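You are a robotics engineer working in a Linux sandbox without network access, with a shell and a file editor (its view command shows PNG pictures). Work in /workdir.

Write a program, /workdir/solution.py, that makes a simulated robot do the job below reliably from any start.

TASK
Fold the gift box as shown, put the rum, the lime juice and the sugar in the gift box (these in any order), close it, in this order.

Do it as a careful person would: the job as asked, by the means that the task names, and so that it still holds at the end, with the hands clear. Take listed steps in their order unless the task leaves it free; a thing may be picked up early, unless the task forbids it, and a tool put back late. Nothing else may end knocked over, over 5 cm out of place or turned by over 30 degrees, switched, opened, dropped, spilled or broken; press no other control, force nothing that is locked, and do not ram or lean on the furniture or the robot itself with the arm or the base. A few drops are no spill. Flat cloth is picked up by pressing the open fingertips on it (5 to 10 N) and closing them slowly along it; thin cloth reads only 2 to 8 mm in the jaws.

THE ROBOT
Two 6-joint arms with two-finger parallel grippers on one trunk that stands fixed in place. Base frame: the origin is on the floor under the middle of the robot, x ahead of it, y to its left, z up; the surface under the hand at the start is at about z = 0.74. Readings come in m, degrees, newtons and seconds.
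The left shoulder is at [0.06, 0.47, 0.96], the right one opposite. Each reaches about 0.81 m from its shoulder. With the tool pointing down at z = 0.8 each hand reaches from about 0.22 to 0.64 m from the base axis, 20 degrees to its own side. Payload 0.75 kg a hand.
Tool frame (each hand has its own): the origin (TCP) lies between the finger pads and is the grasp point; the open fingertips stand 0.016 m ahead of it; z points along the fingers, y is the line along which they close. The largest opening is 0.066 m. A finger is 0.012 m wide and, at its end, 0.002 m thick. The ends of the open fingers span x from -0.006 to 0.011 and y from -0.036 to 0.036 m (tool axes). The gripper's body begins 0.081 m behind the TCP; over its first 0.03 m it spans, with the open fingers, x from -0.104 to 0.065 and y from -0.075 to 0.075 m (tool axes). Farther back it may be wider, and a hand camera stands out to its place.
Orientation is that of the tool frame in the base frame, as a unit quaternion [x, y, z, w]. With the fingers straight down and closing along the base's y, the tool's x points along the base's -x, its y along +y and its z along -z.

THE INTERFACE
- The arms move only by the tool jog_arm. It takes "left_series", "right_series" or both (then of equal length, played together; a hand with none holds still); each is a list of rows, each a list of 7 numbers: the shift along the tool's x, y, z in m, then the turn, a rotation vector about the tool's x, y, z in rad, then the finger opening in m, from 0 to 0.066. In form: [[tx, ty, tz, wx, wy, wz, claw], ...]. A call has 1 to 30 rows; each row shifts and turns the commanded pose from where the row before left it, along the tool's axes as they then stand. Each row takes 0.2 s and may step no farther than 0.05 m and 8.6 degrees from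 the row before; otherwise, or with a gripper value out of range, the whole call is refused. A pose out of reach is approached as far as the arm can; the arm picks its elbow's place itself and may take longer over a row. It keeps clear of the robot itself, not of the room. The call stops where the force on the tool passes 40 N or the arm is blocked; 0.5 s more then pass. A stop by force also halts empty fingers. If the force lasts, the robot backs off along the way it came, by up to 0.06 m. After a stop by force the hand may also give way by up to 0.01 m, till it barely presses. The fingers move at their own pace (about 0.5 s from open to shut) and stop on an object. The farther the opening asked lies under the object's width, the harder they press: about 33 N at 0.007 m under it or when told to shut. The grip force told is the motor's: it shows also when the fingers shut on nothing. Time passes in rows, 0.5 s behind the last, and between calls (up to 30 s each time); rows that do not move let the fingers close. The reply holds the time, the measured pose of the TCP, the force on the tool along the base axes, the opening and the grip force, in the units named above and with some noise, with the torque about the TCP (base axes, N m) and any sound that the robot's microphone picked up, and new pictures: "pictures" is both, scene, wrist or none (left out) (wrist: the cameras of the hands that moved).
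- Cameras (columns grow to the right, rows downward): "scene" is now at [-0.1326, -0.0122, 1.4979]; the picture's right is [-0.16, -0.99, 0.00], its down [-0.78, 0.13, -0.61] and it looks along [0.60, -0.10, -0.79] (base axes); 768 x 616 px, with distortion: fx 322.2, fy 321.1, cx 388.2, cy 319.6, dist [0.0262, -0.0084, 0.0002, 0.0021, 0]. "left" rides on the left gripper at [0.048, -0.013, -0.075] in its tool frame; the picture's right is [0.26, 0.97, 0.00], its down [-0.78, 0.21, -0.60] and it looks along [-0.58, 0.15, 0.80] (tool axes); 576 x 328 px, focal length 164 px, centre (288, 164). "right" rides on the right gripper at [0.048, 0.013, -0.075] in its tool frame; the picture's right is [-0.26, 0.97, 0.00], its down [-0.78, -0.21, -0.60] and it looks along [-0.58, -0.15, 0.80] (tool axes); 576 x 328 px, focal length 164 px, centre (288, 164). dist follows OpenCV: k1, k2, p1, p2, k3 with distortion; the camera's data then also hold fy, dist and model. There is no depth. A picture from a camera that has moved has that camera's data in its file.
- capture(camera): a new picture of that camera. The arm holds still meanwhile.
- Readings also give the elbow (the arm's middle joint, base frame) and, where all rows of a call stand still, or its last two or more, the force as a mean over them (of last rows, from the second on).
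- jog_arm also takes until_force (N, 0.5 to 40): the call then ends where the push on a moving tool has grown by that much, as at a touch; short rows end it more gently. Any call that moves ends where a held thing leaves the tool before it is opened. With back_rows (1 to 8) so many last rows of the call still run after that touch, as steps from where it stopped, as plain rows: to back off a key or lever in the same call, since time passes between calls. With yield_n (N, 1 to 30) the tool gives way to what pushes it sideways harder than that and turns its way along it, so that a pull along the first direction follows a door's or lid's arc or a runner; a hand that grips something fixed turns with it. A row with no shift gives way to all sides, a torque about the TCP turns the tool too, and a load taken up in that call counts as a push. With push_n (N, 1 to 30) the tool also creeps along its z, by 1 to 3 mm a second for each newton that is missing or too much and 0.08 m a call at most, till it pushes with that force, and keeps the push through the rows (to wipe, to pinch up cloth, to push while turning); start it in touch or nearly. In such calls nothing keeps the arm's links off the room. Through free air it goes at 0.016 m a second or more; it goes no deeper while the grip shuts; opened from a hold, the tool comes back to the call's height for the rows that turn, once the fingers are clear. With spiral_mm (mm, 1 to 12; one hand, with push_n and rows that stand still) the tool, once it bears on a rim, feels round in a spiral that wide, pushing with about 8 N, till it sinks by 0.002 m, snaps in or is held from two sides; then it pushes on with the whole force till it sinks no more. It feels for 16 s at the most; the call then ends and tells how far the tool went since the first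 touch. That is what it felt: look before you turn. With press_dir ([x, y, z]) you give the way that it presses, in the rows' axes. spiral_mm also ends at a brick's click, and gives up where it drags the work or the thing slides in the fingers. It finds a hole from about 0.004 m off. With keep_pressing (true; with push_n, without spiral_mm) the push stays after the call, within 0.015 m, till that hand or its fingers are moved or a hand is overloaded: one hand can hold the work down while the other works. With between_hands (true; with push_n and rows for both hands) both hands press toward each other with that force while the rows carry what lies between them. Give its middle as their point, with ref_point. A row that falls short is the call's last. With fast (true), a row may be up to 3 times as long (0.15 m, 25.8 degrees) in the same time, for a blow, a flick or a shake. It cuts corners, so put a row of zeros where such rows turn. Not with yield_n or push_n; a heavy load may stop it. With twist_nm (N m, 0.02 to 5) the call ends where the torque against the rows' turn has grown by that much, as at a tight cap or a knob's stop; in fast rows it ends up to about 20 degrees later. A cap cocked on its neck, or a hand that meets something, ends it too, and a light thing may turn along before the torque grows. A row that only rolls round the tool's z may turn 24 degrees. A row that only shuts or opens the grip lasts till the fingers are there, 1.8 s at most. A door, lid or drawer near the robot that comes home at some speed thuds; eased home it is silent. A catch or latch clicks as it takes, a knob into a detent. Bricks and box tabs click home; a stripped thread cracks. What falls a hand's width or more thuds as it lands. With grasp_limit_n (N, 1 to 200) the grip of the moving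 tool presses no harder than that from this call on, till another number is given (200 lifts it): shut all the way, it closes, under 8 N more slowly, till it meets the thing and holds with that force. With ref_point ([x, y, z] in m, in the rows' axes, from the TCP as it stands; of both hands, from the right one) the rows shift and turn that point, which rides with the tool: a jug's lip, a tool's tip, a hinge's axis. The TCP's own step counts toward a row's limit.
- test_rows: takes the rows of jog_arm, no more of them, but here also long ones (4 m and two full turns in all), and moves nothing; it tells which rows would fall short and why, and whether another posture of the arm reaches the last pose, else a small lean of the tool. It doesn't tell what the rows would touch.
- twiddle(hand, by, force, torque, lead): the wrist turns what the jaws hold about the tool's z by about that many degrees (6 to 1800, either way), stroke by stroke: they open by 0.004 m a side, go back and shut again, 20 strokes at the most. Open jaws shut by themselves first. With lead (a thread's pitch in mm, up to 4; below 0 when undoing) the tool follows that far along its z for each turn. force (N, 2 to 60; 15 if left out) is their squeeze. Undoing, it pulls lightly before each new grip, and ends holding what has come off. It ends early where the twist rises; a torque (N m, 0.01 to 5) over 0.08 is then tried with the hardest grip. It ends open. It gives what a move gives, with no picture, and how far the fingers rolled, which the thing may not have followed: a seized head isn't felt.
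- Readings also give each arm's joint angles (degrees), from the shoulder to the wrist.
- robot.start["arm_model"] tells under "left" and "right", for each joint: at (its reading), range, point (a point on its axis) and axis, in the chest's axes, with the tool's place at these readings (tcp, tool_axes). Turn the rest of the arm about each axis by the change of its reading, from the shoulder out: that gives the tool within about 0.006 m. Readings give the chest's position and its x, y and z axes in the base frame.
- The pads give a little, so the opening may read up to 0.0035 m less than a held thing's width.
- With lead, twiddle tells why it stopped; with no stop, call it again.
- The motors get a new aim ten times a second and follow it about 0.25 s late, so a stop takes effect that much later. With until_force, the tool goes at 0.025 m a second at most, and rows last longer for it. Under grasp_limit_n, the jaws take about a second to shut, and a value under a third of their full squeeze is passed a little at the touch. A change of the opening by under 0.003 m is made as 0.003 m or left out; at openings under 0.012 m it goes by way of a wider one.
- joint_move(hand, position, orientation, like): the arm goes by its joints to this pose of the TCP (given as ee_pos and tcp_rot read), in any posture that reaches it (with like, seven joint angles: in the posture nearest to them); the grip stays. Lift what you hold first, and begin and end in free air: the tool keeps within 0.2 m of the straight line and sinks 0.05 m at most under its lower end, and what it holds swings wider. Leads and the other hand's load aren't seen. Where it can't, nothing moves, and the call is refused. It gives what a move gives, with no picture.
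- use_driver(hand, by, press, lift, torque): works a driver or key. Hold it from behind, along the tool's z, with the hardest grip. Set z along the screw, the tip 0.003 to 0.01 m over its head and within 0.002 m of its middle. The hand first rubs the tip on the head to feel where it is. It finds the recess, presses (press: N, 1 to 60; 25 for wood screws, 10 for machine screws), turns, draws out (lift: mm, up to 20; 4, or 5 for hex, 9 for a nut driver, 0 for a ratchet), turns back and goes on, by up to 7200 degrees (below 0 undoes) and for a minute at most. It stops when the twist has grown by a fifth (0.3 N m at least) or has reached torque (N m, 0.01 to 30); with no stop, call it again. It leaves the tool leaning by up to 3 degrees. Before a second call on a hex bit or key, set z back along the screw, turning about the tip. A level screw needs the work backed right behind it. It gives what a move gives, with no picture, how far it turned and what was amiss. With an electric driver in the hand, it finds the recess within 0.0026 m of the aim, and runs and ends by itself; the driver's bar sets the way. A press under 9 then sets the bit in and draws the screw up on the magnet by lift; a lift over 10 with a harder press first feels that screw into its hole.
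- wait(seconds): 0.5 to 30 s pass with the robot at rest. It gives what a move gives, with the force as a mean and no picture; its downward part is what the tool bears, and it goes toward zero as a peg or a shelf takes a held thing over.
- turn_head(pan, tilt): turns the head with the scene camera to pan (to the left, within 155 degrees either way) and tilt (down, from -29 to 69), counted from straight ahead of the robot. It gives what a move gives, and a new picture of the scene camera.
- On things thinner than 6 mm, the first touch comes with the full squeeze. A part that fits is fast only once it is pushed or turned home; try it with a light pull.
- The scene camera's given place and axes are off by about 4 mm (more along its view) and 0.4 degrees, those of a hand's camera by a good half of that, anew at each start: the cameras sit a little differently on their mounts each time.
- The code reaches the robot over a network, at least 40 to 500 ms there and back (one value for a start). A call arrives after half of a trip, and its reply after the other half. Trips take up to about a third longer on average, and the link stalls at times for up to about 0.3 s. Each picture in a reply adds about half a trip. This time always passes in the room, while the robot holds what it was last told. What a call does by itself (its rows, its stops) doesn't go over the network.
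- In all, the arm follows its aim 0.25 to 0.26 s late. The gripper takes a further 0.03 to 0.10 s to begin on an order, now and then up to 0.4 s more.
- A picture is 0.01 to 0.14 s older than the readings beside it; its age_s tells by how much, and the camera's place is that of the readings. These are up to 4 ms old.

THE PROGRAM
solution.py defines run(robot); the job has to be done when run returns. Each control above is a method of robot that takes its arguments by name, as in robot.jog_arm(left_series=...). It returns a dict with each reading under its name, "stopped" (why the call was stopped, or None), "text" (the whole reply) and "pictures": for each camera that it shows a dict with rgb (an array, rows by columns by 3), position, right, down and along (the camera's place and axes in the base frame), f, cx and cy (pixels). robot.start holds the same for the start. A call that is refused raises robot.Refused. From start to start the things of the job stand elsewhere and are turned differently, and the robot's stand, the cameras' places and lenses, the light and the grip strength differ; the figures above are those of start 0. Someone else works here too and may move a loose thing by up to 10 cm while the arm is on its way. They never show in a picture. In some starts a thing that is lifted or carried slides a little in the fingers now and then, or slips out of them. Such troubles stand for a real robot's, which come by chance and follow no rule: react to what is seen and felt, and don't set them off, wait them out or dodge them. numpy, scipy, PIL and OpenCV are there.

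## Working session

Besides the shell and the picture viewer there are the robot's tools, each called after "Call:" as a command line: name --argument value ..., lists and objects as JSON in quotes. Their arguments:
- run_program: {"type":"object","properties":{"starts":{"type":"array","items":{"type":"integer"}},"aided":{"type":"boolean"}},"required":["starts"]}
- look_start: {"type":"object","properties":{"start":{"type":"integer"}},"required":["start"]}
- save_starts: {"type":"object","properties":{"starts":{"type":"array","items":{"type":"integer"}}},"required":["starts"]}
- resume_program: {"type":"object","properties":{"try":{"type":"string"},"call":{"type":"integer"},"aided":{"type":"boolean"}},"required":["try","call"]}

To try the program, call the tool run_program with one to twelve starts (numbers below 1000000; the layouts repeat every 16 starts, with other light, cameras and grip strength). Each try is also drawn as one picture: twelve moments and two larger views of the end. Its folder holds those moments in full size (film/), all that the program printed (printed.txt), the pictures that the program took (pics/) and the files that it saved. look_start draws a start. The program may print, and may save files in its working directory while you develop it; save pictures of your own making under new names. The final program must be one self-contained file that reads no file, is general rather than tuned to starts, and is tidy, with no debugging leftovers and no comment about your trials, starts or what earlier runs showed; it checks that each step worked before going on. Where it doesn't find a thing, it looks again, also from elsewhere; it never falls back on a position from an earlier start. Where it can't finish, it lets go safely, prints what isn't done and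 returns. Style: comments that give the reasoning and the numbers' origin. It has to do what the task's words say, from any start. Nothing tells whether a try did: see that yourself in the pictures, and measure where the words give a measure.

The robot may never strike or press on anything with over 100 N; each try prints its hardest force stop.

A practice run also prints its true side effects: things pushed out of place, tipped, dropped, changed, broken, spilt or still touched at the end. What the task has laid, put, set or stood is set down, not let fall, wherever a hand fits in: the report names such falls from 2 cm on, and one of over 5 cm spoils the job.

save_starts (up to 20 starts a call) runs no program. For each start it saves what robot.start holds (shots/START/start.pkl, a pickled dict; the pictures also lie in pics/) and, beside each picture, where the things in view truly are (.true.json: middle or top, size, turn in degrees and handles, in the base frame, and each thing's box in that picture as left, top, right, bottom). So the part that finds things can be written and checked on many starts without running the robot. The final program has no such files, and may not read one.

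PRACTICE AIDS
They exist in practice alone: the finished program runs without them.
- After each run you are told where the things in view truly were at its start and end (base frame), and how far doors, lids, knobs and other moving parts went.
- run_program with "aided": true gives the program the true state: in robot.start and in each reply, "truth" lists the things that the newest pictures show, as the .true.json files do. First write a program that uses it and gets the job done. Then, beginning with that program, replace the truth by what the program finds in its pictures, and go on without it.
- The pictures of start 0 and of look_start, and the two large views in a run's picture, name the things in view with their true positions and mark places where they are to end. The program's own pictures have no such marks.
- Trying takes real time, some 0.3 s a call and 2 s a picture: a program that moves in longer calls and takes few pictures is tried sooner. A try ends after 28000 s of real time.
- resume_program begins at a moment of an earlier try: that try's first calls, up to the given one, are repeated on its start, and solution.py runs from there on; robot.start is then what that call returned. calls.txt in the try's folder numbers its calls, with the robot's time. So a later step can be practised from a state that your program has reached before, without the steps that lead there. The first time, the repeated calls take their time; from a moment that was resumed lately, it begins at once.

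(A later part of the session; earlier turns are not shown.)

Call:
run_program --starts '[208,209,210,211,212,213]' --aided false

```text
start 208: the program ran to its end; ended at 1414 s after 646 calls; force stops 0; side effects: none; picture: runs/108_start208/film.png
truly, at the start (base frame, m): gift box middle [0.375, -0.069, 0.741], turned -167.0 degrees; rum middle [0.313, 0.324, 0.751], turned 140.0 degrees; gift box inside top [0.375, -0.071, 0.743], turned -167.0 degrees; lime juice middle [0.274, -0.44, 0.75], turned -178.0 degrees; sugar middle [0.512, -0.509, 0.751], turned -35.0 degrees; gift box front wall middle [0.347, 0.051, 0.741], turned to -0.0 degrees (shut 90.0, open 0.0); gift box wall top middle [0.34, 0.08, 0.741], turned to -0.0 degrees (shut 90.0, open 0.0); gift box inner wall middle [0.334, 0.108, 0.741], turned to -0.0 degrees (shut 90.0, open 0.0); gift box left front ear middle [0.462, 0.076, 0.741], turned to -0.0 degrees (shut 90.0, open 0.0); gift box right front ear middle [0.232, 0.023, 0.741], turned to -0.0 degrees (shut 90.0, open 0.0); gift box lid flap middle [0.454, -0.415, 0.741], turned to 0.0 degrees (shut 90.0, open 0.0); gift box left side middle [0.49, -0.043, 0.741], turned to 0.0 degrees (shut 90.0, open 0.0); gift box right side middle [0.259, -0.096, 0.741], turned to 0.0 degrees (shut 90.0, open 0.0); gift box right lid wing middle [0.324, -0.332, 0.741], turned to 0.0 degrees (shut 90.0, open 0.0); gift box lid middle [0.429, -0.305, 0.741], turned to 0.0 degrees (shut 90.0, open 0.0); gift box left lid wing middle [0.535, -0.284, 0.741], turned to 0.0 degrees (shut 90.0, open 0.0)
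truly, at the end (base frame, m): gift box middle [0.363, 0.071, 0.741], turned -179.0 degrees; rum middle [0.404, 0.088, 0.754], turned -177.0 degrees; gift box inside top [0.363, 0.069, 0.743], turned -179.0 degrees; lime juice middle [0.316, 0.095, 0.753], turned 169.0 degrees; sugar middle [0.358, 0.015, 0.754], turned 3.0 degrees; gift box wall top middle [0.362, 0.165, 0.795], turned to 81.2 degrees (shut 90.0, open 0.0); gift box front wall middle [0.361, 0.168, 0.768], turned to 89.5 degrees (shut 90.0, open 0.0); gift box inner wall middle [0.362, 0.161, 0.769], turned to 97.9 degrees (shut 90.0, open 0.0); gift box lid middle [0.363, 0.065, 0.794], turned to 91.9 degrees (shut 90.0, open 0.0); gift box right lid wing middle [0.278, 0.067, 0.773], turned to 94.1 degrees (shut 90.0, open 0.0); gift box right side middle [0.272, 0.069, 0.768], turned to 89.8 degrees (shut 90.0, open 0.0); gift box left lid wing middle [0.449, 0.07, 0.773], turned to 94.8 degrees (shut 90.0, open 0.0); gift box left side middle [0.455, 0.073, 0.768], turned to 89.8 degrees (shut 90.0, open 0.0)
truly, parts that move: gift box front wall turns from 90 (shut) to 0 (open) degrees: -0 at the start, -0.1 to 90.5 on the way, 89.5 at the end; gift box wall top turns from 90 (shut) to 0 (open) degrees: -0 at the start, -0 to 97.4 on the way, 81.2 at the end; gift box inner wall turns from 90 (shut) to 0 (open) degrees: -0 at the start, -0.1 to 110.7 on the way, 97.9 at the end; gift box left front ear turns from 90 (shut) to 0 (open) degrees: -0 at the start, -77.5 to 160.5 on the way, 89.9 at the end; gift box right front ear turns from 90 (shut) to 0 (open) degrees: -0 at the start, -78.9 to 161.2 on the way, 89.6 at the end; gift box lid flap turns from 90 (shut) to 0 (open) degrees: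 0 at the start, -12 to 150.4 on the way, 88.1 at the end; gift box left side turns from 90 (shut) to 0 (open) degrees: 0 at the start, 0 to 160.9 on the way, 89.8 at the end; gift box right side turns from 90 (shut) to 0 (open) degrees: 0 at the start, 0 to 161.7 on the way, 89.8 at the end
The box is folded, filled and closed.

start 209: the program ran to its end; ended at 1486 s after 647 calls; force stops 0; side effects: none; picture: runs/108_start209/film.png
truly, at the start (base frame, m): gift box middle [0.311, 0.087, 0.741], turned -170.0 degrees; rum middle [0.401, 0.343, 0.751], turned 69.0 degrees; gift box inside top [0.311, 0.086, 0.743], turned -170.0 degrees; lime juice middle [0.532, -0.341, 0.75], turned 23.0 degrees; sugar middle [0.294, -0.395, 0.751], turned 91.0 degrees; gift box left side middle [0.427, 0.109, 0.741], turned to 0.0 degrees (shut 90.0, open 0.0); gift box front wall middle [0.288, 0.208, 0.741], turned to -0.0 degrees (shut 90.0, open 0.0); gift box back wall middle [0.333, -0.034, 0.741], turned to -0.0 degrees (shut 90.0, open 0.0); gift box left front ear middle [0.405, 0.229, 0.741], turned to -0.0 degrees (shut 90.0, open 0.0); gift box lid middle [0.355, -0.15, 0.741], turned to 0.0 degrees (shut 90.0, open 0.0); gift box wall top middle [0.283, 0.238, 0.741], turned to -0.0 degrees (shut 90.0, open 0.0); gift box right side middle [0.195, 0.066, 0.741], turned to 0.0 degrees (shut 90.0, open 0.0); gift box right lid wing middle [0.249, -0.173, 0.741], turned to 0.0 degrees (shut 90.0, open 0.0); gift box left back ear middle [0.449, -0.012, 0.741], turned to 0.0 degrees (shut 90.0, open 0.0); gift box inner wall middle [0.278, 0.267, 0.741], turned to -0.0 degrees (shut 90.0, open 0.0); gift box lid flap middle [0.376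, -0.262, 0.741], turned to 0.0 degrees (shut 90.0, open 0.0)
truly, at the end (base frame, m): gift box middle [0.363, 0.069, 0.741], turned -179.0 degrees; rum middle [0.404, 0.084, 0.754], turned -180.0 degrees; gift box inside top [0.363, 0.067, 0.743], turned -179.0 degrees; lime juice middle [0.317, 0.087, 0.753], turned 168.0 degrees; sugar middle [0.358, 0.01, 0.754], turned -178.0 degrees; gift box wall top middle [0.362, 0.162, 0.795], turned to 82.9 degrees (shut 90.0, open 0.0); gift box front wall middle [0.362, 0.166, 0.768], turned to 89.5 degrees (shut 90.0, open 0.0); gift box inner wall middle [0.362, 0.159, 0.769], turned to 96.3 degrees (shut 90.0, open 0.0); gift box lid middle [0.363, 0.063, 0.793], turned to 92.3 degrees (shut 90.0, open 0.0); gift box right lid wing middle [0.278, 0.065, 0.772], turned to 95.3 degrees (shut 90.0, open 0.0); gift box right side middle [0.271, 0.068, 0.768], turned to 90.2 degrees (shut 90.0, open 0.0); gift box left lid wing middle [0.449, 0.067, 0.772], turned to 91.9 degrees (shut 90.0, open 0.0); gift box left side middle [0.454, 0.07, 0.768], turned to 89.7 degrees (shut 90.0, open 0.0); gift box back wall middle [0.364, -0.028, 0.768], turned to 88.5 degrees (shut 90.0, open 0.0)
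truly, parts that move: gift box left side turns from 90 (shut) to 0 (open) degrees: 0 at the start, 0 to 160.7 on the way, 89.7 at the end; gift box front wall turns from 90 (shut) to 0 (open) degrees: -0 at the start, -0.1 to 90.5 on the way, 89.5 at the end; gift box back wall turns from 90 (shut) to 0 (open) degrees: -0 at the start, -3 to 90.8 on the way, 88.5 at the end; gift box left front ear turns from 90 (shut) to 0 (open) degrees: -0 at the start, -76.9 to 162.6 on the way, 89.6 at the end; gift box lid turns from 90 (shut) to 0 (open) degrees: 0 at the start, -1.9 to 92.3 on the way, 92.3 at the end; gift box wall top turns from 90 (shut) to 0 (open) degrees: -0 at the start, -0 to 97.6 on the way, 82.9 at the end; gift box right side turns from 90 (shut) to 0 (open) degrees: 0 at the start, 0 to 160.9 on the way, 90.2 at the end; gift box right lid wing turns from 90 (shut) to 0 (open) degrees: 0 at the start, 0 to 165.2 on the way, 95.3 at the end
The box is folded, filled and closed.

start 210: the program ran to its end; ended at 1554 s after 699 calls; force stops 0; side effects: none; picture: runs/108_start210/film.png
truly, at the start (base frame, m): gift box middle [0.467, 0.046, 0.741], turned -170.0 degrees; rum middle [0.461, 0.421, 0.751], turned 130.0 degrees; gift box inside top [0.467, 0.044, 0.743], turned -170.0 degrees; lime juice middle [0.501, -0.428, 0.75], turned -160.0 degrees; sugar middle [0.352, -0.358, 0.751], turned 93.0 degrees; gift box right lid wing middle [0.403, -0.214, 0.741], turned to 0.0 degrees (shut 90.0, open 0.0); gift box right front ear middle [0.329, 0.146, 0.741], turned to -0.0 degrees (shut 90.0, open 0.0); gift box right side middle [0.351, 0.025, 0.741], turned to 0.0 degrees (shut 90.0, open 0.0); gift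 box right back ear middle [0.372, -0.096, 0.741], turned to 0.0 degrees (shut 90.0, open 0.0); gift box front wall middle [0.446, 0.167, 0.741], turned to -0.0 degrees (shut 90.0, open 0.0); gift box wall top middle [0.44, 0.196, 0.741], turned to -0.0 degrees (shut 90.0, open 0.0); gift box lid middle [0.509, -0.192, 0.741], turned to 0.0 degrees (shut 90.0, open 0.0); gift box inner wall middle [0.435, 0.225, 0.741], turned to -0.0 degrees (shut 90.0, open 0.0); gift box lid flap middle [0.528, -0.304, 0.741], turned to 0.0 degrees (shut 90.0, open 0.0); gift box back wall middle [0.488, -0.076, 0.741], turned to -0.0 degrees (shut 90.0, open 0.0); gift box left front ear middle [0.562, 0.187, 0.741], turned to -0.0 degrees (shut 90.0, open 0.0)
truly, at the end (base frame, m): gift box middle [0.383, 0.071, 0.741], turned -180.0 degrees; rum middle [0.425, 0.079, 0.754], turned -178.0 degrees; gift box inside top [0.383, 0.07, 0.743], turned -180.0 degrees; lime juice middle [0.338, 0.095, 0.753], turned 168.0 degrees; sugar middle [0.378, 0.012, 0.754], turned -180.0 degrees; gift box wall top middle [0.382, 0.165, 0.795], turned to 81.6 degrees (shut 90.0, open 0.0); gift box front wall middle [0.382, 0.168, 0.768], turned to 89.5 degrees (shut 90.0, open 0.0); gift box inner wall middle [0.382, 0.161, 0.769], turned to 97.6 degrees (shut 90.0, open 0.0); gift box lid middle [0.383, 0.065, 0.794], turned to 91.8 degrees (shut 90.0, open 0.0); gift box right lid wing middle [0.298, 0.068, 0.774], turned to 95.0 degrees (shut 90.0, open 0.0); gift box right side middle [0.292, 0.071, 0.768], turned to 90.5 degrees (shut 90.0, open 0.0); gift box left lid wing middle [0.469, 0.069, 0.774], turned to 93.4 degrees (shut 90.0, open 0.0); gift box left side middle [0.475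, 0.072, 0.768], turned to 89.7 degrees (shut 90.0, open 0.0)
truly, parts that move: gift box right lid wing turns from 90 (shut) to 0 (open) degrees: 0 at the start, 0 to 163.7 on the way, 95 at the end; gift box right front ear turns from 90 (shut) to 0 (open) degrees: -0 at the start, -77.9 to 163 on the way, 89.6 at the end; gift box right side turns from 90 (shut) to 0 (open) degrees: 0 at the start, 0 to 161 on the way, 90.5 at the end; gift box right back ear turns from 90 (shut) to 0 (open) degrees: 0 at the start, -77.8 to 171.5 on the way, 95.4 at the end; gift box front wall turns from 90 (shut) to 0 (open) degrees: -0 at the start, -0.1 to 90.5 on the way, 89.5 at the end; gift box wall top turns from 90 (shut) to 0 (open) degrees: -0 at the start, -0 to 97.4 on the way, 81.6 at the end; gift box lid turns from 90 (shut) to 0 (open) degrees: 0 at the start, -3.2 to 92.1 on the way, 91.8 at the end; gift box inner wall turns from 90 (shut) to 0 (open) degrees: -0 at the start, -0 to 111 on the way, 97.6 at the end
put in the sugar: the sugar lies another way round
The box is folded, filled and closed.

start 211: the program ran to its end; ended at 1441 s after 672 calls; force stops 0; side effects: none; picture: runs/108_start211/film.png
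truly, at the start (base frame, m): gift box middle [0.406, 0.18, 0.741], turned -170.0 degrees; rum middle [0.437, 0.473, 0.751], turned 61.0 degrees; gift box inside top [0.406, 0.178, 0.743], turned -170.0 degrees; lime juice middle [0.546, -0.368, 0.75], turned 36.0 degrees; sugar middle [0.319, -0.218, 0.751], turned -130.0 degrees; gift box left front ear middle [0.501, 0.321, 0.741], turned to -0.0 degrees (shut 90.0, open 0.0); gift box front wall middle [0.384, 0.301, 0.741], turned to -0.0 degrees (shut 90.0, open 0.0); gift box left side middle [0.522, 0.201, 0.741], turned to 0.0 degrees (shut 90.0, open 0.0); gift box wall top middle [0.379, 0.331, 0.741], turned to -0.0 degrees (shut 90.0, open 0.0); gift box inner wall middle [0.374, 0.36, 0.741], turned to -0.0 degrees (shut 90.0, open 0.0); gift box right front ear middle [0.268, 0.28, 0.741], turned to -0.0 degrees (shut 90.0, open 0.0); gift box right side middle [0.29, 0.159, 0.741], turned to 0.0 degrees (shut 90.0, open 0.0); gift box left back ear middle [0.544, 0.08, 0.741], turned to 0.0 degrees (shut 90.0, open 0.0); gift box back wall middle [0.428, 0.059, 0.741], turned to -0.0 degrees (shut 90.0, open 0.0); gift box right lid wing middle [0.343, -0.08, 0.741], turned to 0.0 degrees (shut 90.0, open 0.0); gift box right back ear middle [0.311, 0.039, 0.741], turned to 0.0 degrees (shut 90.0, open 0.0)
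truly, at the end (base frame, m): gift box middle [0.362, 0.068, 0.741], turned -179.0 degrees; rum middle [0.404, 0.083, 0.754], turned -178.0 degrees; gift box inside top [0.362, 0.066, 0.743], turned -179.0 degrees; lime juice middle [0.315, 0.092, 0.753], turned 170.0 degrees; sugar middle [0.357, 0.01, 0.754], turned 2.0 degrees; gift box wall top middle [0.361, 0.162, 0.795], turned to 81.1 degrees (shut 90.0, open 0.0); gift box front wall middle [0.361, 0.165, 0.768], turned to 89.5 degrees (shut 90.0, open 0.0); gift box inner wall middle [0.361, 0.158, 0.769], turned to 98.0 degrees (shut 90.0, open 0.0); gift box lid middle [0.362, 0.062, 0.792], turned to 93.1 degrees (shut 90.0, open 0.0); gift box right side middle [0.271, 0.067, 0.768], turned to 90.8 degrees (shut 90.0, open 0.0); gift box right lid wing middle [0.277, 0.063, 0.771], turned to 95.1 degrees (shut 90.0, open 0.0); gift box left lid wing middle [0.448, 0.066, 0.771], turned to 94.3 degrees (shut 90.0, open 0.0); gift box left side middle [0.454, 0.07, 0.768], turned to 89.8 degrees (shut 90.0, open 0.0); gift box back wall middle [0.364, -0.029, 0.768], turned to 88.5 degrees (shut 90.0, open 0.0)
truly, parts that move: gift box left front ear turns from 90 (shut) to 0 (open) degrees: -0 at the start, -77.4 to 162.3 on the way, 89.9 at the end; gift box front wall turns from 90 (shut) to 0 (open) degrees: -0 at the start, -0.1 to 90.5 on the way, 89.5 at the end; gift box left side turns from 90 (shut) to 0 (open) degrees: 0 at the start, -0.1 to 160.8 on the way, 89.8 at the end; gift box wall top turns from 90 (shut) to 0 (open) degrees: -0 at the start, -0 to 97.3 on the way, 81.1 at the end; gift box inner wall turns from 90 (shut) to 0 (open) degrees: -0 at the start, -0 to 110.4 on the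 way, 98 at the end; gift box right front ear turns from 90 (shut) to 0 (open) degrees: -0 at the start, -77.2 to 161.4 on the way, 89.6 at the end; gift box right side turns from 90 (shut) to 0 (open) degrees: 0 at the start, 0 to 160.7 on the way, 90.8 at the end; gift box left back ear turns from 90 (shut) to 0 (open) degrees: 0 at the start, -77.3 to 172 on the way, 96.6 at the end
The box is folded, filled and closed.

start 212: the program ran to its end; ended at 1583 s after 680 calls; force stops 0; side effects: none; picture: runs/108_start212/film.png
truly, at the start (base frame, m): gift box middle [0.353, 0.116, 0.741], turned -160.0 degrees; rum middle [0.667, 0.346, 0.751], turned 132.0 degrees; gift box inside top [0.354, 0.115, 0.743], turned -160.0 degrees; lime juice middle [0.549, -0.358, 0.75], turned 116.0 degrees; sugar middle [0.424, -0.318, 0.751], turned -66.0 degrees; gift box right lid wing middle [0.336, -0.151, 0.741], turned to 0.0 degrees (shut 90.0, open 0.0); gift box lid flap middle [0.475, -0.217, 0.741], turned to 0.0 degrees (shut 90.0, open 0.0); gift box lid middle [0.436, -0.11, 0.741], turned to 0.0 degrees (shut 90.0, open 0.0); gift box right back ear middle [0.284, -0.039, 0.741], turned to 0.0 degrees (shut 90.0, open 0.0); gift box right side middle [0.242, 0.076, 0.741], turned to 0.0 degrees (shut 90.0, open 0.0); gift box back wall middle [0.396, 0.001, 0.741], turned to -0.0 degrees (shut 90.0, open 0.0); gift box front wall middle [0.311, 0.232, 0.741], turned to -0.0 degrees (shut 90.0, open 0.0); gift box left lid wing middle [0.538, -0.077, 0.741], turned to 0.0 degrees (shut 90.0, open 0.0); gift box left side middle [0.465, 0.157, 0.741], turned to 0.0 degrees (shut 90.0, open 0.0); gift box wall top middle [0.301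, 0.26, 0.741], turned to -0.0 degrees (shut 90.0, open 0.0); gift box right front ear middle [0.201, 0.191, 0.741], turned to -0.0 degrees (shut 90.0, open 0.0)
truly, at the end (base frame, m): gift box middle [0.365, 0.074, 0.741], turned -179.0 degrees; rum middle [0.406, 0.092, 0.754], turned -178.0 degrees; gift box inside top [0.365, 0.072, 0.743], turned -179.0 degrees; lime juice middle [0.32, 0.098, 0.753], turned 170.0 degrees; sugar middle [0.36, 0.02, 0.754], turned 2.0 degrees; gift box wall top middle [0.363, 0.167, 0.795], turned to 81.0 degrees (shut 90.0, open 0.0); gift box front wall middle [0.362, 0.171, 0.768], turned to 89.5 degrees (shut 90.0, open 0.0); gift box inner wall middle [0.363, 0.163, 0.769], turned to 98.1 degrees (shut 90.0, open 0.0); gift box lid middle [0.365, 0.068, 0.793], turned to 92.1 degrees (shut 90.0, open 0.0); gift box right lid wing middle [0.28, 0.069, 0.772], turned to 95.7 degrees (shut 90.0, open 0.0); gift box right side middle [0.273, 0.072, 0.768], turned to 90.8 degrees (shut 90.0, open 0.0); gift box left lid wing middle [0.45, 0.073, 0.772], turned to 93.3 degrees (shut 90.0, open 0.0); gift box left side middle [0.456, 0.076, 0.768], turned to 89.8 degrees (shut 90.0, open 0.0)
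truly, parts that move: gift box right lid wing turns from 90 (shut) to 0 (open) degrees: 0 at the start, 0 to 165.9 on the way, 95.7 at the end; gift box lid flap turns from 90 (shut) to 0 (open) degrees: 0 at the start, -9.8 to 145.8 on the way, 87.8 at the end; gift box lid turns from 90 (shut) to 0 (open) degrees: 0 at the start, -2.6 to 92.1 on the way, 92.1 at the end; gift box right back ear turns from 90 (shut) to 0 (open) degrees: 0 at the start, -78.9 to 172 on the way, 99.3 at the end; gift box right side turns from 90 (shut) to 0 (open) degrees: 0 at the start, 0 to 161.3 on the way, 90.8 at the end; gift box back wall turns from 90 (shut) to 0 (open) degrees: -0 at the start, -3 to 90.8 on the way, 88.6 at the end; gift box front wall turns from 90 (shut) to 0 (open) degrees: -0 at the start, -0.1 to 90.6 on the way, 89.5 at the end; gift box left lid wing turns from 90 (shut) to 0 (open) degrees: 0 at the start, 0 to 161.9 on the way, 93.3 at the end
The box is folded, filled and closed.

start 213: the program ran to its end; ended at 1389 s after 649 calls; force stops 0; side effects: none; picture: runs/108_start213/film.png
truly, at the start (base frame, m): gift box middle [0.308, 0.027, 0.741], turned 162.0 degrees; rum middle [0.582, 0.318, 0.751], turned -109.0 degrees; gift box inside top [0.308, 0.026, 0.743], turned 162.0 degrees; lime juice middle [0.565, -0.332, 0.75], turned -9.0 degrees; sugar middle [0.34, -0.358, 0.751], turned -97.0 degrees; gift box front wall middle [0.347, 0.144, 0.741], turned to -0.0 degrees (shut 90.0, open 0.0); gift box wall top middle [0.357, 0.173, 0.741], turned to -0.0 degrees (shut 90.0, open 0.0); gift box left side middle [0.42, -0.01, 0.741], turned to 0.0 degrees (shut 90.0, open 0.0); gift box left front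 ear middle [0.459, 0.106, 0.741], turned to -0.0 degrees (shut 90.0, open 0.0); gift box inner wall middle [0.366, 0.2, 0.741], turned to -0.0 degrees (shut 90.0, open 0.0); gift box right side middle [0.196, 0.065, 0.741], turned to 0.0 degrees (shut 90.0, open 0.0); gift box right front ear middle [0.235, 0.181, 0.741], turned to -0.0 degrees (shut 90.0, open 0.0); gift box left lid wing middle [0.333, -0.239, 0.741], turned to 0.0 degrees (shut 90.0, open 0.0); gift box back wall middle [0.269, -0.09, 0.741], turned to -0.0 degrees (shut 90.0, open 0.0); gift box left back ear middle [0.382, -0.126, 0.741], turned to 0.0 degrees (shut 90.0, open 0.0); gift box lid middle [0.232, -0.202, 0.741], turned to 0.0 degrees (shut 90.0, open 0.0)
truly, at the end (base frame, m): gift box middle [0.363, 0.066, 0.741], turned 180.0 degrees; rum middle [0.405, 0.083, 0.754], turned -179.0 degrees; gift box inside top [0.363, 0.065, 0.743], turned 180.0 degrees; lime juice middle [0.318, 0.089, 0.753], turned 169.0 degrees; sugar middle [0.355, 0.012, 0.754], turned 1.0 degrees; gift box wall top middle [0.363, 0.16, 0.795], turned to 82.9 degrees (shut 90.0, open 0.0); gift box front wall middle [0.363, 0.163, 0.768], turned to 89.5 degrees (shut 90.0, open 0.0); gift box inner wall middle [0.363, 0.156, 0.769], turned to 96.3 degrees (shut 90.0, open 0.0); gift box lid middle [0.363, 0.06, 0.793], turned to 92.5 degrees (shut 90.0, open 0.0); gift box right lid wing middle [0.277, 0.063, 0.772], turned to 94.3 degrees (shut 90.0, open 0.0); gift box right side middle [0.272, 0.067, 0.768], turned to 90.7 degrees (shut 90.0, open 0.0); gift box left lid wing middle [0.448, 0.063, 0.772], turned to 95.0 degrees (shut 90.0, open 0.0); gift box left side middle [0.454, 0.066, 0.768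], turned to 89.8 degrees (shut 90.0, open 0.0)
truly, parts that move: gift box front wall turns from 90 (shut) to 0 (open) degrees: -0 at the start, -0.1 to 90.5 on the way, 89.5 at the end; gift box wall top turns from 90 (shut) to 0 (open) degrees: -0 at the start, -0 to 97.2 on the way, 82.9 at the end; gift box left side turns from 90 (shut) to 0 (open) degrees: 0 at the start, -0.1 to 160.7 on the way, 89.8 at the end; gift box left front ear turns from 90 (shut) to 0 (open) degrees: -0 at the start, -77.1 to 164.7 on the way, 89.6 at the end; gift box inner wall turns from 90 (shut) to 0 (open) degrees: -0 at the start, -0 to 110.2 on the way, 96.3 at the end; gift box right side turns from 90 (shut) to 0 (open) degrees: 0 at the start, -0.2 to 161 on the way, 90.7 at the end; gift box right front ear turns from 90 (shut) to 0 (open) degrees: -0 at the start, -77.8 to 162 on the way, 89.6 at the end; gift box left lid wing turns from 90 (shut) to 0 (open) degrees: 0 at the start, -0.2 to 165.1 on the way, 95 at the end
The box is folded, filled and closed.
```

View /workdir/runs/108_start210/film.png

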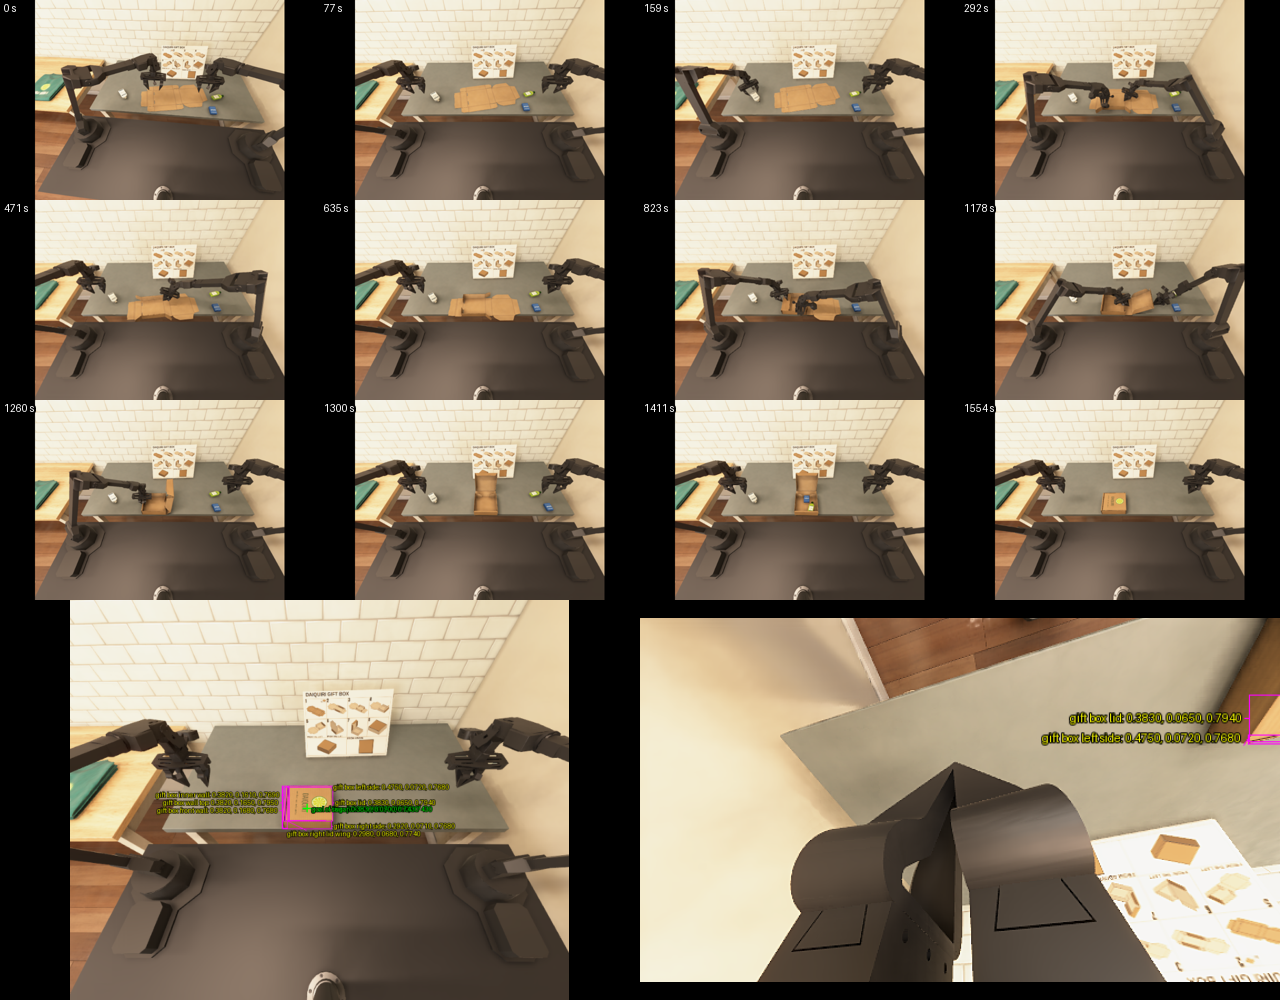

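```bash
cd /workdir; for s in 208 209 210 211 212 213; do cat runs/108_start$s/printed.txt; ls runs/108_start$s/film | tail -3; grep -c -i thud runs/108_start$s/calls.txt; done; tail -3 runs/108_start210/calls.txt | cut -c1-200
```

```text
The box is folded, filled and closed.
09_1172s.png
10_1276s.png
11_1414s.png
0
The box is folded, filled and closed.
09_1234s.png
10_1347s.png
11_1486s.png
0
put in the sugar: the sugar lies another way round
The box is folded, filled and closed.
09_1300s.png
10_1411s.png
11_1554s.png
0
The box is folded, filled and closed.
09_1207s.png
10_1309s.png
11_1441s.png
0
The box is folded, filled and closed.
09_1291s.png
10_1478s.png
11_1583s.png
0
The box is folded, filled and closed.
09_1162s.png
10_1267s.png
11_1389s.png
0
697 1542.5 s joint_move
698 1553.2 s wait
699 1553.4 s capture
```

```bash
cd /workdir; awk '$2>1270 && $2<1365' runs/108_start210/calls.txt | grep -E "capture|turn_head" | tr '\n' ';'; echo; ls runs/108_start210/pics | grep png | tail -30 | tr '\n' ' '
```

```text
567 1279.8 s capture;568 1280.2 s capture;571 1284.2 s capture;573 1286.2 s capture;583 1300.2 s turn_head;584 1300.5 s capture;585 1301.1 s capture;588 1305.7 s capture;590 1307.7 s capture;599 1329.3 s capture;610 1345.0 s capture;615 1358.1 s capture;
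572_right.png 593_scene.png 595_left.png 600_right.png 612_scene.png 619_scene.png 620_scene.png 623_right.png 625_right.png 635_scene.png 636_scene.png 637_scene.png 640_right.png 642_right.png 651_right.png 662_right.png 667_scene.png 670_right.png 672_right.png 680_right.png 687_right.png 692_scene.png 695_left.png 697_left.png 706_left.png 715_left.png 719_left.png 728_left.png 731_right.png 752_scene.png 
```

Call:
run_program --starts '[214,215,216,217,218]' --aided false

```text
start 214: the program ran to its end; ended at 1701 s after 692 calls; force stops 0; side effects: none; picture: runs/109_start214/film.png
truly, at the start (base frame, m): gift box middle [0.31, -0.081, 0.741], turned 162.0 degrees; rum middle [0.446, 0.311, 0.751], turned 176.0 degrees; gift box inside top [0.31, -0.082, 0.743], turned 162.0 degrees; lime juice middle [0.476, -0.393, 0.75], turned -163.0 degrees; sugar middle [0.368, -0.46, 0.751], turned -113.0 degrees; gift box front wall middle [0.348, 0.037, 0.741], turned to -0.0 degrees (shut 90.0, open 0.0); gift box left lid wing middle [0.339, -0.347, 0.741], turned to 0.0 degrees (shut 90.0, open 0.0); gift box wall top middle [0.357, 0.065, 0.741], turned to -0.0 degrees (shut 90.0, open 0.0); gift box right front ear middle [0.235, 0.072, 0.741], turned to -0.0 degrees (shut 90.0, open 0.0); gift box right side middle [0.198, -0.045, 0.741], turned to 0.0 degrees (shut 90.0, open 0.0); gift box inner wall middle [0.366, 0.093, 0.741], turned to -0.0 degrees (shut 90.0, open 0.0); gift box left front ear middle [0.46, 0.0, 0.741], turned to -0.0 degrees (shut 90.0, open 0.0); gift box left side middle [0.423, -0.117, 0.741], turned to 0.0 degrees (shut 90.0, open 0.0); gift box left back ear middle [0.385, -0.233, 0.741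], turned to 0.0 degrees (shut 90.0, open 0.0); gift box back wall middle [0.273, -0.198, 0.741], turned to -0.0 degrees (shut 90.0, open 0.0); gift box lid middle [0.237, -0.31, 0.741], turned to 0.0 degrees (shut 90.0, open 0.0)
truly, at the end (base frame, m): gift box middle [0.367, 0.073, 0.741], turned -179.0 degrees; rum middle [0.408, 0.089, 0.754], turned -179.0 degrees; gift box inside top [0.367, 0.072, 0.743], turned -179.0 degrees; lime juice middle [0.323, 0.099, 0.753], turned 169.0 degrees; sugar middle [0.362, 0.019, 0.754], turned 2.0 degrees; gift box wall top middle [0.366, 0.167, 0.795], turned to 82.4 degrees (shut 90.0, open 0.0); gift box front wall middle [0.366, 0.17, 0.768], turned to 89.5 degrees (shut 90.0, open 0.0); gift box inner wall middle [0.366, 0.163, 0.769], turned to 96.8 degrees (shut 90.0, open 0.0); gift box lid middle [0.367, 0.067, 0.793], turned to 91.9 degrees (shut 90.0, open 0.0); gift box right lid wing middle [0.282, 0.07, 0.773], turned to 94.8 degrees (shut 90.0, open 0.0); gift box right side middle [0.276, 0.072, 0.768], turned to 89.8 degrees (shut 90.0, open 0.0); gift box left lid wing middle [0.453, 0.071, 0.773], turned to 94.2 degrees (shut 90.0, open 0.0); gift box left side middle [0.459, 0.074, 0.768], turned to 89.8 degrees (shut 90.0, open 0.0); gift box back wall middle [0.368, -0.024, 0.768], turned to 88.7 degrees (shut 90.0, open 0.0)
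truly, parts that move: gift box front wall turns from 90 (shut) to 0 (open) degrees: -0 at the start, -0.1 to 90.5 on the way, 89.5 at the end; gift box left lid wing turns from 90 (shut) to 0 (open) degrees: 0 at the start, 0 to 162.7 on the way, 94.2 at the end; gift box wall top turns from 90 (shut) to 0 (open) degrees: -0 at the start, -0 to 97.6 on the way, 82.4 at the end; gift box right front ear turns from 90 (shut) to 0 (open) degrees: -0 at the start, -76.7 to 162.6 on the way, 89.6 at the end; gift box right side turns from 90 (shut) to 0 (open) degrees: 0 at the start, 0 to 160.6 on the way, 89.8 at the end; gift box inner wall turns from 90 (shut) to 0 (open) degrees: -0 at the start, -0 to 109.8 on the way, 96.8 at the end; gift box left front ear turns from 90 (shut) to 0 (open) degrees: -0 at the start, -77.7 to 161.3 on the way, 89.6 at the end; gift box left side turns from 90 (shut) to 0 (open) degrees: 0 at the start, 0 to 160.9 on the way, 89.8 at the end
The box is folded, filled and closed.

start 215: the program ran to its end; ended at 1355 s after 649 calls; force stops 0; side effects: none; picture: runs/109_start215/film.png
truly, at the start (base frame, m): gift box middle [0.445, 0.128, 0.741], turned 160.0 degrees; rum middle [0.425, 0.418, 0.751], turned 18.0 degrees; gift box inside top [0.445, 0.126, 0.743], turned 160.0 degrees; lime juice middle [0.71, -0.382, 0.75], turned 52.0 degrees; sugar middle [0.423, -0.338, 0.751], turned 54.0 degrees; gift box right side middle [0.334, 0.168, 0.741], turned to 0.0 degrees (shut 90.0, open 0.0); gift box right front ear middle [0.376, 0.283, 0.741], turned to -0.0 degrees (shut 90.0, open 0.0); gift box front wall middle [0.487, 0.244, 0.741], turned to -0.0 degrees (shut 90.0, open 0.0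); gift box wall top middle [0.497, 0.272, 0.741], turned to -0.0 degrees (shut 90.0, open 0.0); gift box right back ear middle [0.293, 0.053, 0.741], turned to 0.0 degrees (shut 90.0, open 0.0); gift box back wall middle [0.403, 0.012, 0.741], turned to -0.0 degrees (shut 90.0, open 0.0); gift box inner wall middle [0.507, 0.299, 0.741], turned to -0.0 degrees (shut 90.0, open 0.0); gift box left side middle [0.556, 0.087, 0.741], turned to 0.0 degrees (shut 90.0, open 0.0); gift box right lid wing middle [0.26, -0.066, 0.741], turned to 0.0 degrees (shut 90.0, open 0.0); gift box lid middle [0.363, -0.099, 0.741], turned to 0.0 degrees (shut 90.0, open 0.0); gift box left front ear middle [0.598, 0.203, 0.741], turned to -0.0 degrees (shut 90.0, open 0.0)
truly, at the end (base frame, m): gift box middle [0.365, 0.068, 0.741], turned -179.0 degrees; rum middle [0.408, 0.079, 0.754], turned 178.0 degrees; gift box inside top [0.365, 0.067, 0.743], turned -179.0 degrees; lime juice middle [0.324, 0.087, 0.753], turned 169.0 degrees; sugar middle [0.361, 0.009, 0.754], turned -178.0 degrees; gift box wall top middle [0.364, 0.162, 0.795], turned to 80.7 degrees (shut 90.0, open 0.0); gift box front wall middle [0.364, 0.165, 0.768], turned to 89.5 degrees (shut 90.0, open 0.0); gift box inner wall middle [0.364, 0.158, 0.769], turned to 98.4 degrees (shut 90.0, open 0.0); gift box lid middle [0.365, 0.062, 0.792], turned to 93.0 degrees (shut 90.0, open 0.0); gift box right side middle [0.274, 0.067, 0.768], turned to 91.4 degrees (shut 90.0, open 0.0); gift box right lid wing middle [0.28, 0.064, 0.771], turned to 94.9 degrees (shut 90.0, open 0.0); gift box left lid wing middle [0.451, 0.066, 0.771], turned to 94.0 degrees (shut 90.0, open 0.0); gift box left side middle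 [0.457, 0.07, 0.768], turned to 89.6 degrees (shut 90.0, open 0.0); gift box back wall middle [0.367, -0.029, 0.768], turned to 88.4 degrees (shut 90.0, open 0.0)
truly, parts that move: gift box right side turns from 90 (shut) to 0 (open) degrees: 0 at the start, 0 to 160.9 on the way, 91.4 at the end; gift box right front ear turns from 90 (shut) to 0 (open) degrees: -0 at the start, -77.7 to 162.8 on the way, 89.6 at the end; gift box front wall turns from 90 (shut) to 0 (open) degrees: -0 at the start, -0.1 to 90.5 on the way, 89.5 at the end; gift box wall top turns from 90 (shut) to 0 (open) degrees: -0 at the start, -0 to 97.2 on the way, 80.7 at the end; gift box right back ear turns from 90 (shut) to 0 (open) degrees: 0 at the start, -77.6 to 172 on the way, 97.5 at the end; gift box back wall turns from 90 (shut) to 0 (open) degrees: -0 at the start, -3.1 to 91 on the way, 88.4 at the end; gift box inner wall turns from 90 (shut) to 0 (open) degrees: -0 at the start, -0 to 111.3 on the way, 98.4 at the end; gift box left side turns from 90 (shut) to 0 (open) degrees: 0 at the start, -0.1 to 160.2 on the way, 89.6 at the end
The box is folded, filled and closed.

start 216: the program ran to its end; ended at 1497 s after 628 calls; force stops 0; side effects: none; picture: runs/109_start216/film.png
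truly, at the start (base frame, m): gift box middle [0.431, 0.099, 0.741], turned 146.0 degrees; rum middle [0.298, 0.509, 0.751], turned 49.0 degrees; gift box inside top [0.43, 0.097, 0.743], turned 146.0 degrees; lime juice middle [0.48, -0.233, 0.75], turned -150.0 degrees; sugar middle [0.364, -0.393, 0.751], turned -129.0 degrees; gift box lid middle [0.297, -0.102, 0.741], turned to 0.0 degrees (shut 90.0, open 0.0); gift box right lid wing middle [0.205, -0.045, 0.741], turned to 0.0 degrees (shut 90.0, open 0.0); gift box back wall middle [0.362, -0.004, 0.741], turned to -0.0 degrees (shut 90.0, open 0.0); gift box lid flap middle [0.234, -0.196, 0.741], turned to 0.0 degrees (shut 90.0, open 0.0); gift box left lid wing middle [0.384, -0.165, 0.741], turned to 0.0 degrees (shut 90.0, open 0.0); gift box right back ear middle [0.265, 0.063, 0.741], turned to 0.0 degrees (shut 90.0, open 0.0); gift box right side middle [0.333, 0.164, 0.741], turned to 0.0 degrees (shut 90.0, open 0.0); gift box right front ear middle [0.401, 0.266, 0.741], turned to -0.0 degrees (shut 90.0, open 0.0); gift box left back ear middle [0.461, -0.069, 0.741], turned to 0.0 degrees (shut 90.0, open 0.0); gift box front wall middle [0.5, 0.201, 0.741], turned to -0.0 degrees (shut 90.0, open 0.0); gift box wall top middle [0.516, 0.226, 0.741], turned to -0.0 degrees (shut 90.0, open 0.0)
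truly, at the end (base frame, m): gift box middle [0.365, 0.07, 0.741], turned -179.0 degrees; rum middle [0.408, 0.088, 0.754], turned -179.0 degrees; gift box inside top [0.365, 0.068, 0.743], turned -179.0 degrees; lime juice middle [0.321, 0.095, 0.753], turned 169.0 degrees; sugar middle [0.358, 0.014, 0.754], turned 3.0 degrees; gift box wall top middle [0.364, 0.163, 0.795], turned to 83.5 degrees (shut 90.0, open 0.0); gift box front wall middle [0.364, 0.167, 0.768], turned to 89.5 degrees (shut 90.0, open 0.0); gift box inner wall middle [0.364, 0.16, 0.769], turned to 95.7 degrees (shut 90.0, open 0.0); gift box lid middle [0.365, 0.064, 0.791], turned to 93.5 degrees (shut 90.0, open 0.0); gift box right side middle [0.274, 0.069, 0.768], turned to 91.1 degrees (shut 90.0, open 0.0); gift box left side middle [0.457, 0.071, 0.768], turned to 89.8 degrees (shut 90.0, open 0.0); gift box left lid wing middle [0.451, 0.067, 0.77], turned to 94.3 degrees (shut 90.0, open 0.0)
truly, parts that move: gift box lid turns from 90 (shut) to 0 (open) degrees: 0 at the start, -4.1 to 93.6 on the way, 93.5 at the end; gift box right lid wing turns from 90 (shut) to 0 (open) degrees: 0 at the start, -0.4 to 165.6 on the way, 95.6 at the end; gift box back wall turns from 90 (shut) to 0 (open) degrees: -0 at the start, -3.1 to 90.8 on the way, 88.5 at the end; gift box lid flap turns from 90 (shut) to 0 (open) degrees: 0 at the start, -20 to 145.7 on the way, 86.4 at the end; gift box left lid wing turns from 90 (shut) to 0 (open) degrees: 0 at the start, -0.1 to 163.2 on the way, 94.3 at the end; gift box right back ear turns from 90 (shut) to 0 (open) degrees: 0 at the start, -78.8 to 172 on the way, 97.9 at the end; gift box right side turns from 90 (shut) to 0 (open)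 degrees: 0 at the start, 0 to 161.4 on the way, 91.1 at the end; gift box right front ear turns from 90 (shut) to 0 (open) degrees: -0 at the start, -78.8 to 162.4 on the way, 89.6 at the end
The box is folded, filled and closed.

start 217: the program ran to its end; ended at 1459 s after 631 calls; force stops 0; side effects: none; picture: runs/109_start217/film.png
truly, at the start (base frame, m): gift box middle [0.406, 0.096, 0.741], turned 180.0 degrees; rum middle [0.667, 0.404, 0.751], turned 123.0 degrees; gift box inside top [0.405, 0.094, 0.743], turned 180.0 degrees; lime juice middle [0.609, -0.444, 0.75], turned 69.0 degrees; sugar middle [0.325, -0.393, 0.751], turned -136.0 degrees; gift box right lid wing middle [0.296, -0.148, 0.741], turned to 0.0 degrees (shut 90.0, open 0.0); gift box lid middle [0.404, -0.145, 0.741], turned to 0.0 degrees (shut 90.0, open 0.0); gift box right back ear middle [0.287, -0.026, 0.741], turned to 0.0 degrees (shut 90.0, open 0.0); gift box back wall middle [0.405, -0.027, 0.741], turned to -0.0 degrees (shut 90.0, open 0.0); gift box lid flap middle [0.403, -0.259, 0.741], turned to 0.0 degrees (shut 90.0, open 0.0); gift box right side middle [0.287, 0.097, 0.741], turned to 0.0 degrees (shut 90.0, open 0.0); gift box left lid wing middle [0.511, -0.15, 0.741], turned to 0.0 degrees (shut 90.0, open 0.0); gift box right front ear middle [0.288, 0.219, 0.741], turned to -0.0 degrees (shut 90.0, open 0.0); gift box left back ear middle [0.523, -0.028, 0.741], turned to 0.0 degrees (shut 90.0, open 0.0); gift box front wall middle [0.406, 0.219, 0.741], turned to -0.0 degrees (shut 90.0, open 0.0); gift box wall top middle [0.407, 0.249, 0.741], turned to -0.0 degrees (shut 90.0, open 0.0)
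truly, at the end (base frame, m): gift box middle [0.365, 0.069, 0.741], turned -179.0 degrees; rum middle [0.407, 0.085, 0.754], turned -179.0 degrees; gift box inside top [0.365, 0.067, 0.743], turned -179.0 degrees; lime juice middle [0.319, 0.096, 0.753], turned 169.0 degrees; sugar middle [0.359, 0.016, 0.754], turned 3.0 degrees; gift box wall top middle [0.364, 0.162, 0.795], turned to 82.2 degrees (shut 90.0, open 0.0); gift box front wall middle [0.364, 0.166, 0.768], turned to 89.5 degrees (shut 90.0, open 0.0); gift box inner wall middle [0.364, 0.159, 0.769], turned to 97.0 degrees (shut 90.0, open 0.0); gift box lid middle [0.365, 0.063, 0.792], turned to 93.0 degrees (shut 90.0, open 0.0); gift box right side middle [0.274, 0.068, 0.768], turned to 89.8 degrees (shut 90.0, open 0.0); gift box right lid wing middle [0.28, 0.065, 0.771], turned to 95.7 degrees (shut 90.0, open 0.0); gift box left lid wing middle [0.45, 0.066, 0.771], turned to 95.9 degrees (shut 90.0, open 0.0); gift box left side middle [0.457, 0.07, 0.768], turned to 89.8 degrees (shut 90.0, open 0.0); gift box back wall middle [0.366, -0.028, 0.768], turned to 88.6 degrees (shut 90.0, open 0.0)
truly, parts that move: gift box right lid wing turns from 90 (shut) to 0 (open) degrees: 0 at the start, -0.3 to 166.1 on the way, 95.7 at the end; gift box lid turns from 90 (shut) to 0 (open) degrees: 0 at the start, -2.8 to 93.1 on the way, 93 at the end; gift box right back ear turns from 90 (shut) to 0 (open) degrees: 0 at the start, -78.9 to 172 on the way, 97.5 at the end; gift box back wall turns from 90 (shut) to 0 (open) degrees: -0 at the start, -3 to 90.8 on the way, 88.6 at the end; gift box lid flap turns from 90 (shut) to 0 (open) degrees: 0 at the start, -11.3 to 146 on the way, 87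 at the end; gift box right side turns from 90 (shut) to 0 (open) degrees: 0 at the start, 0 to 161.6 on the way, 89.8 at the end; gift box left lid wing turns from 90 (shut) to 0 (open) degrees: 0 at the start, 0 to 165.6 on the way, 95.9 at the end; gift box right front ear turns from 90 (shut) to 0 (open) degrees: -0 at the start, -78.9 to 161.7 on the way, 89.6 at the end
The box is folded, filled and closed.

start 218: the program ran to its end; ended at 1419 s after 635 calls; force stops 0; side effects: none; picture: runs/109_start218/film.png
truly, at the start (base frame, m): gift box middle [0.432, 0.045, 0.741], turned 157.0 degrees; rum middle [0.528, 0.478, 0.751], turned -114.0 degrees; gift box inside top [0.431, 0.043, 0.743], turned 157.0 degrees; lime juice middle [0.513, -0.306, 0.75], turned 28.0 degrees; sugar middle [0.296, -0.397, 0.751], turned 179.0 degrees; gift box lid middle [0.339, -0.178, 0.741], turned to 0.0 degrees (shut 90.0, open 0.0); gift box back wall middle [0.384, -0.069, 0.741], turned to -0.0 degrees (shut 90.0, open 0.0); gift box right lid wing middle [0.238, -0.14, 0.741], turned to 0.0 degrees (shut 90.0, open 0.0); gift box right side middle [0.323, 0.09, 0.741], turned to 0.0 degrees (shut 90.0, open 0.0); gift box right back ear middle [0.276, -0.023, 0.741], turned to 0.0 degrees (shut 90.0, open 0.0); gift box left lid wing middle [0.438, -0.223, 0.741], turned to 0.0 degrees (shut 90.0, open 0.0); gift box lid flap middle [0.296, -0.283, 0.741], turned to 0.0 degrees (shut 90.0, open 0.0); gift box right front ear middle [0.37, 0.203, 0.741], turned to -0.0 degrees (shut 90.0, open 0.0); gift box left back ear middle [0.494, -0.114, 0.741], turned to 0.0 degrees (shut 90.0, open 0.0); gift box front wall middle [0.479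, 0.159, 0.741], turned to -0.0 degrees (shut 90.0, open 0.0); gift box wall top middle [0.49, 0.186, 0.741], turned to -0.0 degrees (shut 90.0, open 0.0)
truly, at the end (base frame, m): gift box middle [0.361, 0.075, 0.741], turned -179.0 degrees; rum middle [0.404, 0.084, 0.754], turned -177.0 degrees; gift box inside top [0.361, 0.073, 0.743], turned -179.0 degrees; lime juice middle [0.315, 0.095, 0.753], turned 170.0 degrees; sugar middle [0.356, 0.021, 0.754], turned 3.0 degrees; gift box wall top middle [0.359, 0.168, 0.795], turned to 81.2 degrees (shut 90.0, open 0.0); gift box front wall middle [0.359, 0.172, 0.768], turned to 89.5 degrees (shut 90.0, open 0.0); gift box inner wall middle [0.359, 0.165, 0.769], turned to 97.9 degrees (shut 90.0, open 0.0); gift box lid middle [0.361, 0.069, 0.794], turned to 91.9 degrees (shut 90.0, open 0.0); gift box right lid wing middle [0.276, 0.07, 0.773], turned to 95.3 degrees (shut 90.0, open 0.0); gift box right side middle [0.27, 0.073, 0.768], turned to 89.8 degrees (shut 90.0, open 0.0); gift box left lid wing middle [0.447, 0.074, 0.773], turned to 93.1 degrees (shut 90.0, open 0.0); gift box left side middle [0.453, 0.077, 0.768], turned to 89.8 degrees (shut 90.0, open 0.0); gift box back wall middle [0.364, -0.022, 0.768], turned to 88.6 degrees (shut 90.0, open 0.0)
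truly, parts that move: gift box lid turns from 90 (shut) to 0 (open) degrees: 0 at the start, -3 to 92.2 on the way, 91.9 at the end; gift box back wall turns from 90 (shut) to 0 (open) degrees: -0 at the start, -3.1 to 91.2 on the way, 88.6 at the end; gift box right lid wing turns from 90 (shut) to 0 (open) degrees: 0 at the start, 0 to 164.5 on the way, 95.3 at the end; gift box right side turns from 90 (shut) to 0 (open) degrees: 0 at the start, 0 to 161.3 on the way, 89.8 at the end; gift box right back ear turns from 90 (shut) to 0 (open) degrees: 0 at the start, -78.9 to 172 on the way, 97.6 at the end; gift box left lid wing turns from 90 (shut) to 0 (open) degrees: 0 at the start, -0.4 to 162.8 on the way, 93.1 at the end; gift box lid flap turns from 90 (shut) to 0 (open) degrees: 0 at the start, -15.1 to 152.9 on the way, 88 at the end; gift box right front ear turns from 90 (shut) to 0 (open) degrees: -0 at the start, -78.9 to 163.2 on the way, 89.6 at the end
The box is folded, filled and closed.
```

```bash
cd /workdir; python3 - <<'E'
from PIL import Image,ImageDraw
import glob
fs=[sorted(glob.glob(d+'/film/*.png'))[-1] for d in sorted(glob.glob('runs/10[89]_start*'))]
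W=Image.new('RGB',(4*360,3*300))
for i,f in enumerate(fs):
    d=f.split('/')[1]; g=sorted(glob.glob('runs/'+d+'/pics/*_scene.png'))[-1]
    im=Image.open(g).convert('RGB').crop((290,265,410,365)).resize((360,300),Image.LANCZOS); ImageDraw.Draw(im).text((4,4),d,fill='red'); W.paste(im,(i%4*360,i//4*300))
W.save('/tmp/a.png')
p='runs/108_start210/pics/'
W=Image.new('RGB',(1152,656))
for i,n in enumerate(['620_scene','623_right','625_right','637_scene']):
    im=Image.open(p+n+'.png').convert('RGB')
    if 'scene' in n: im=im.crop((440,250,632,359)).resize((576,328),Image.LANCZOS)
    ImageDraw.Draw(im).text((4,4),n,fill='red'); W.paste(im,(i%2*576,i//2*328))
W.save('/tmp/b.png')
E
```

```text
(no output)
```

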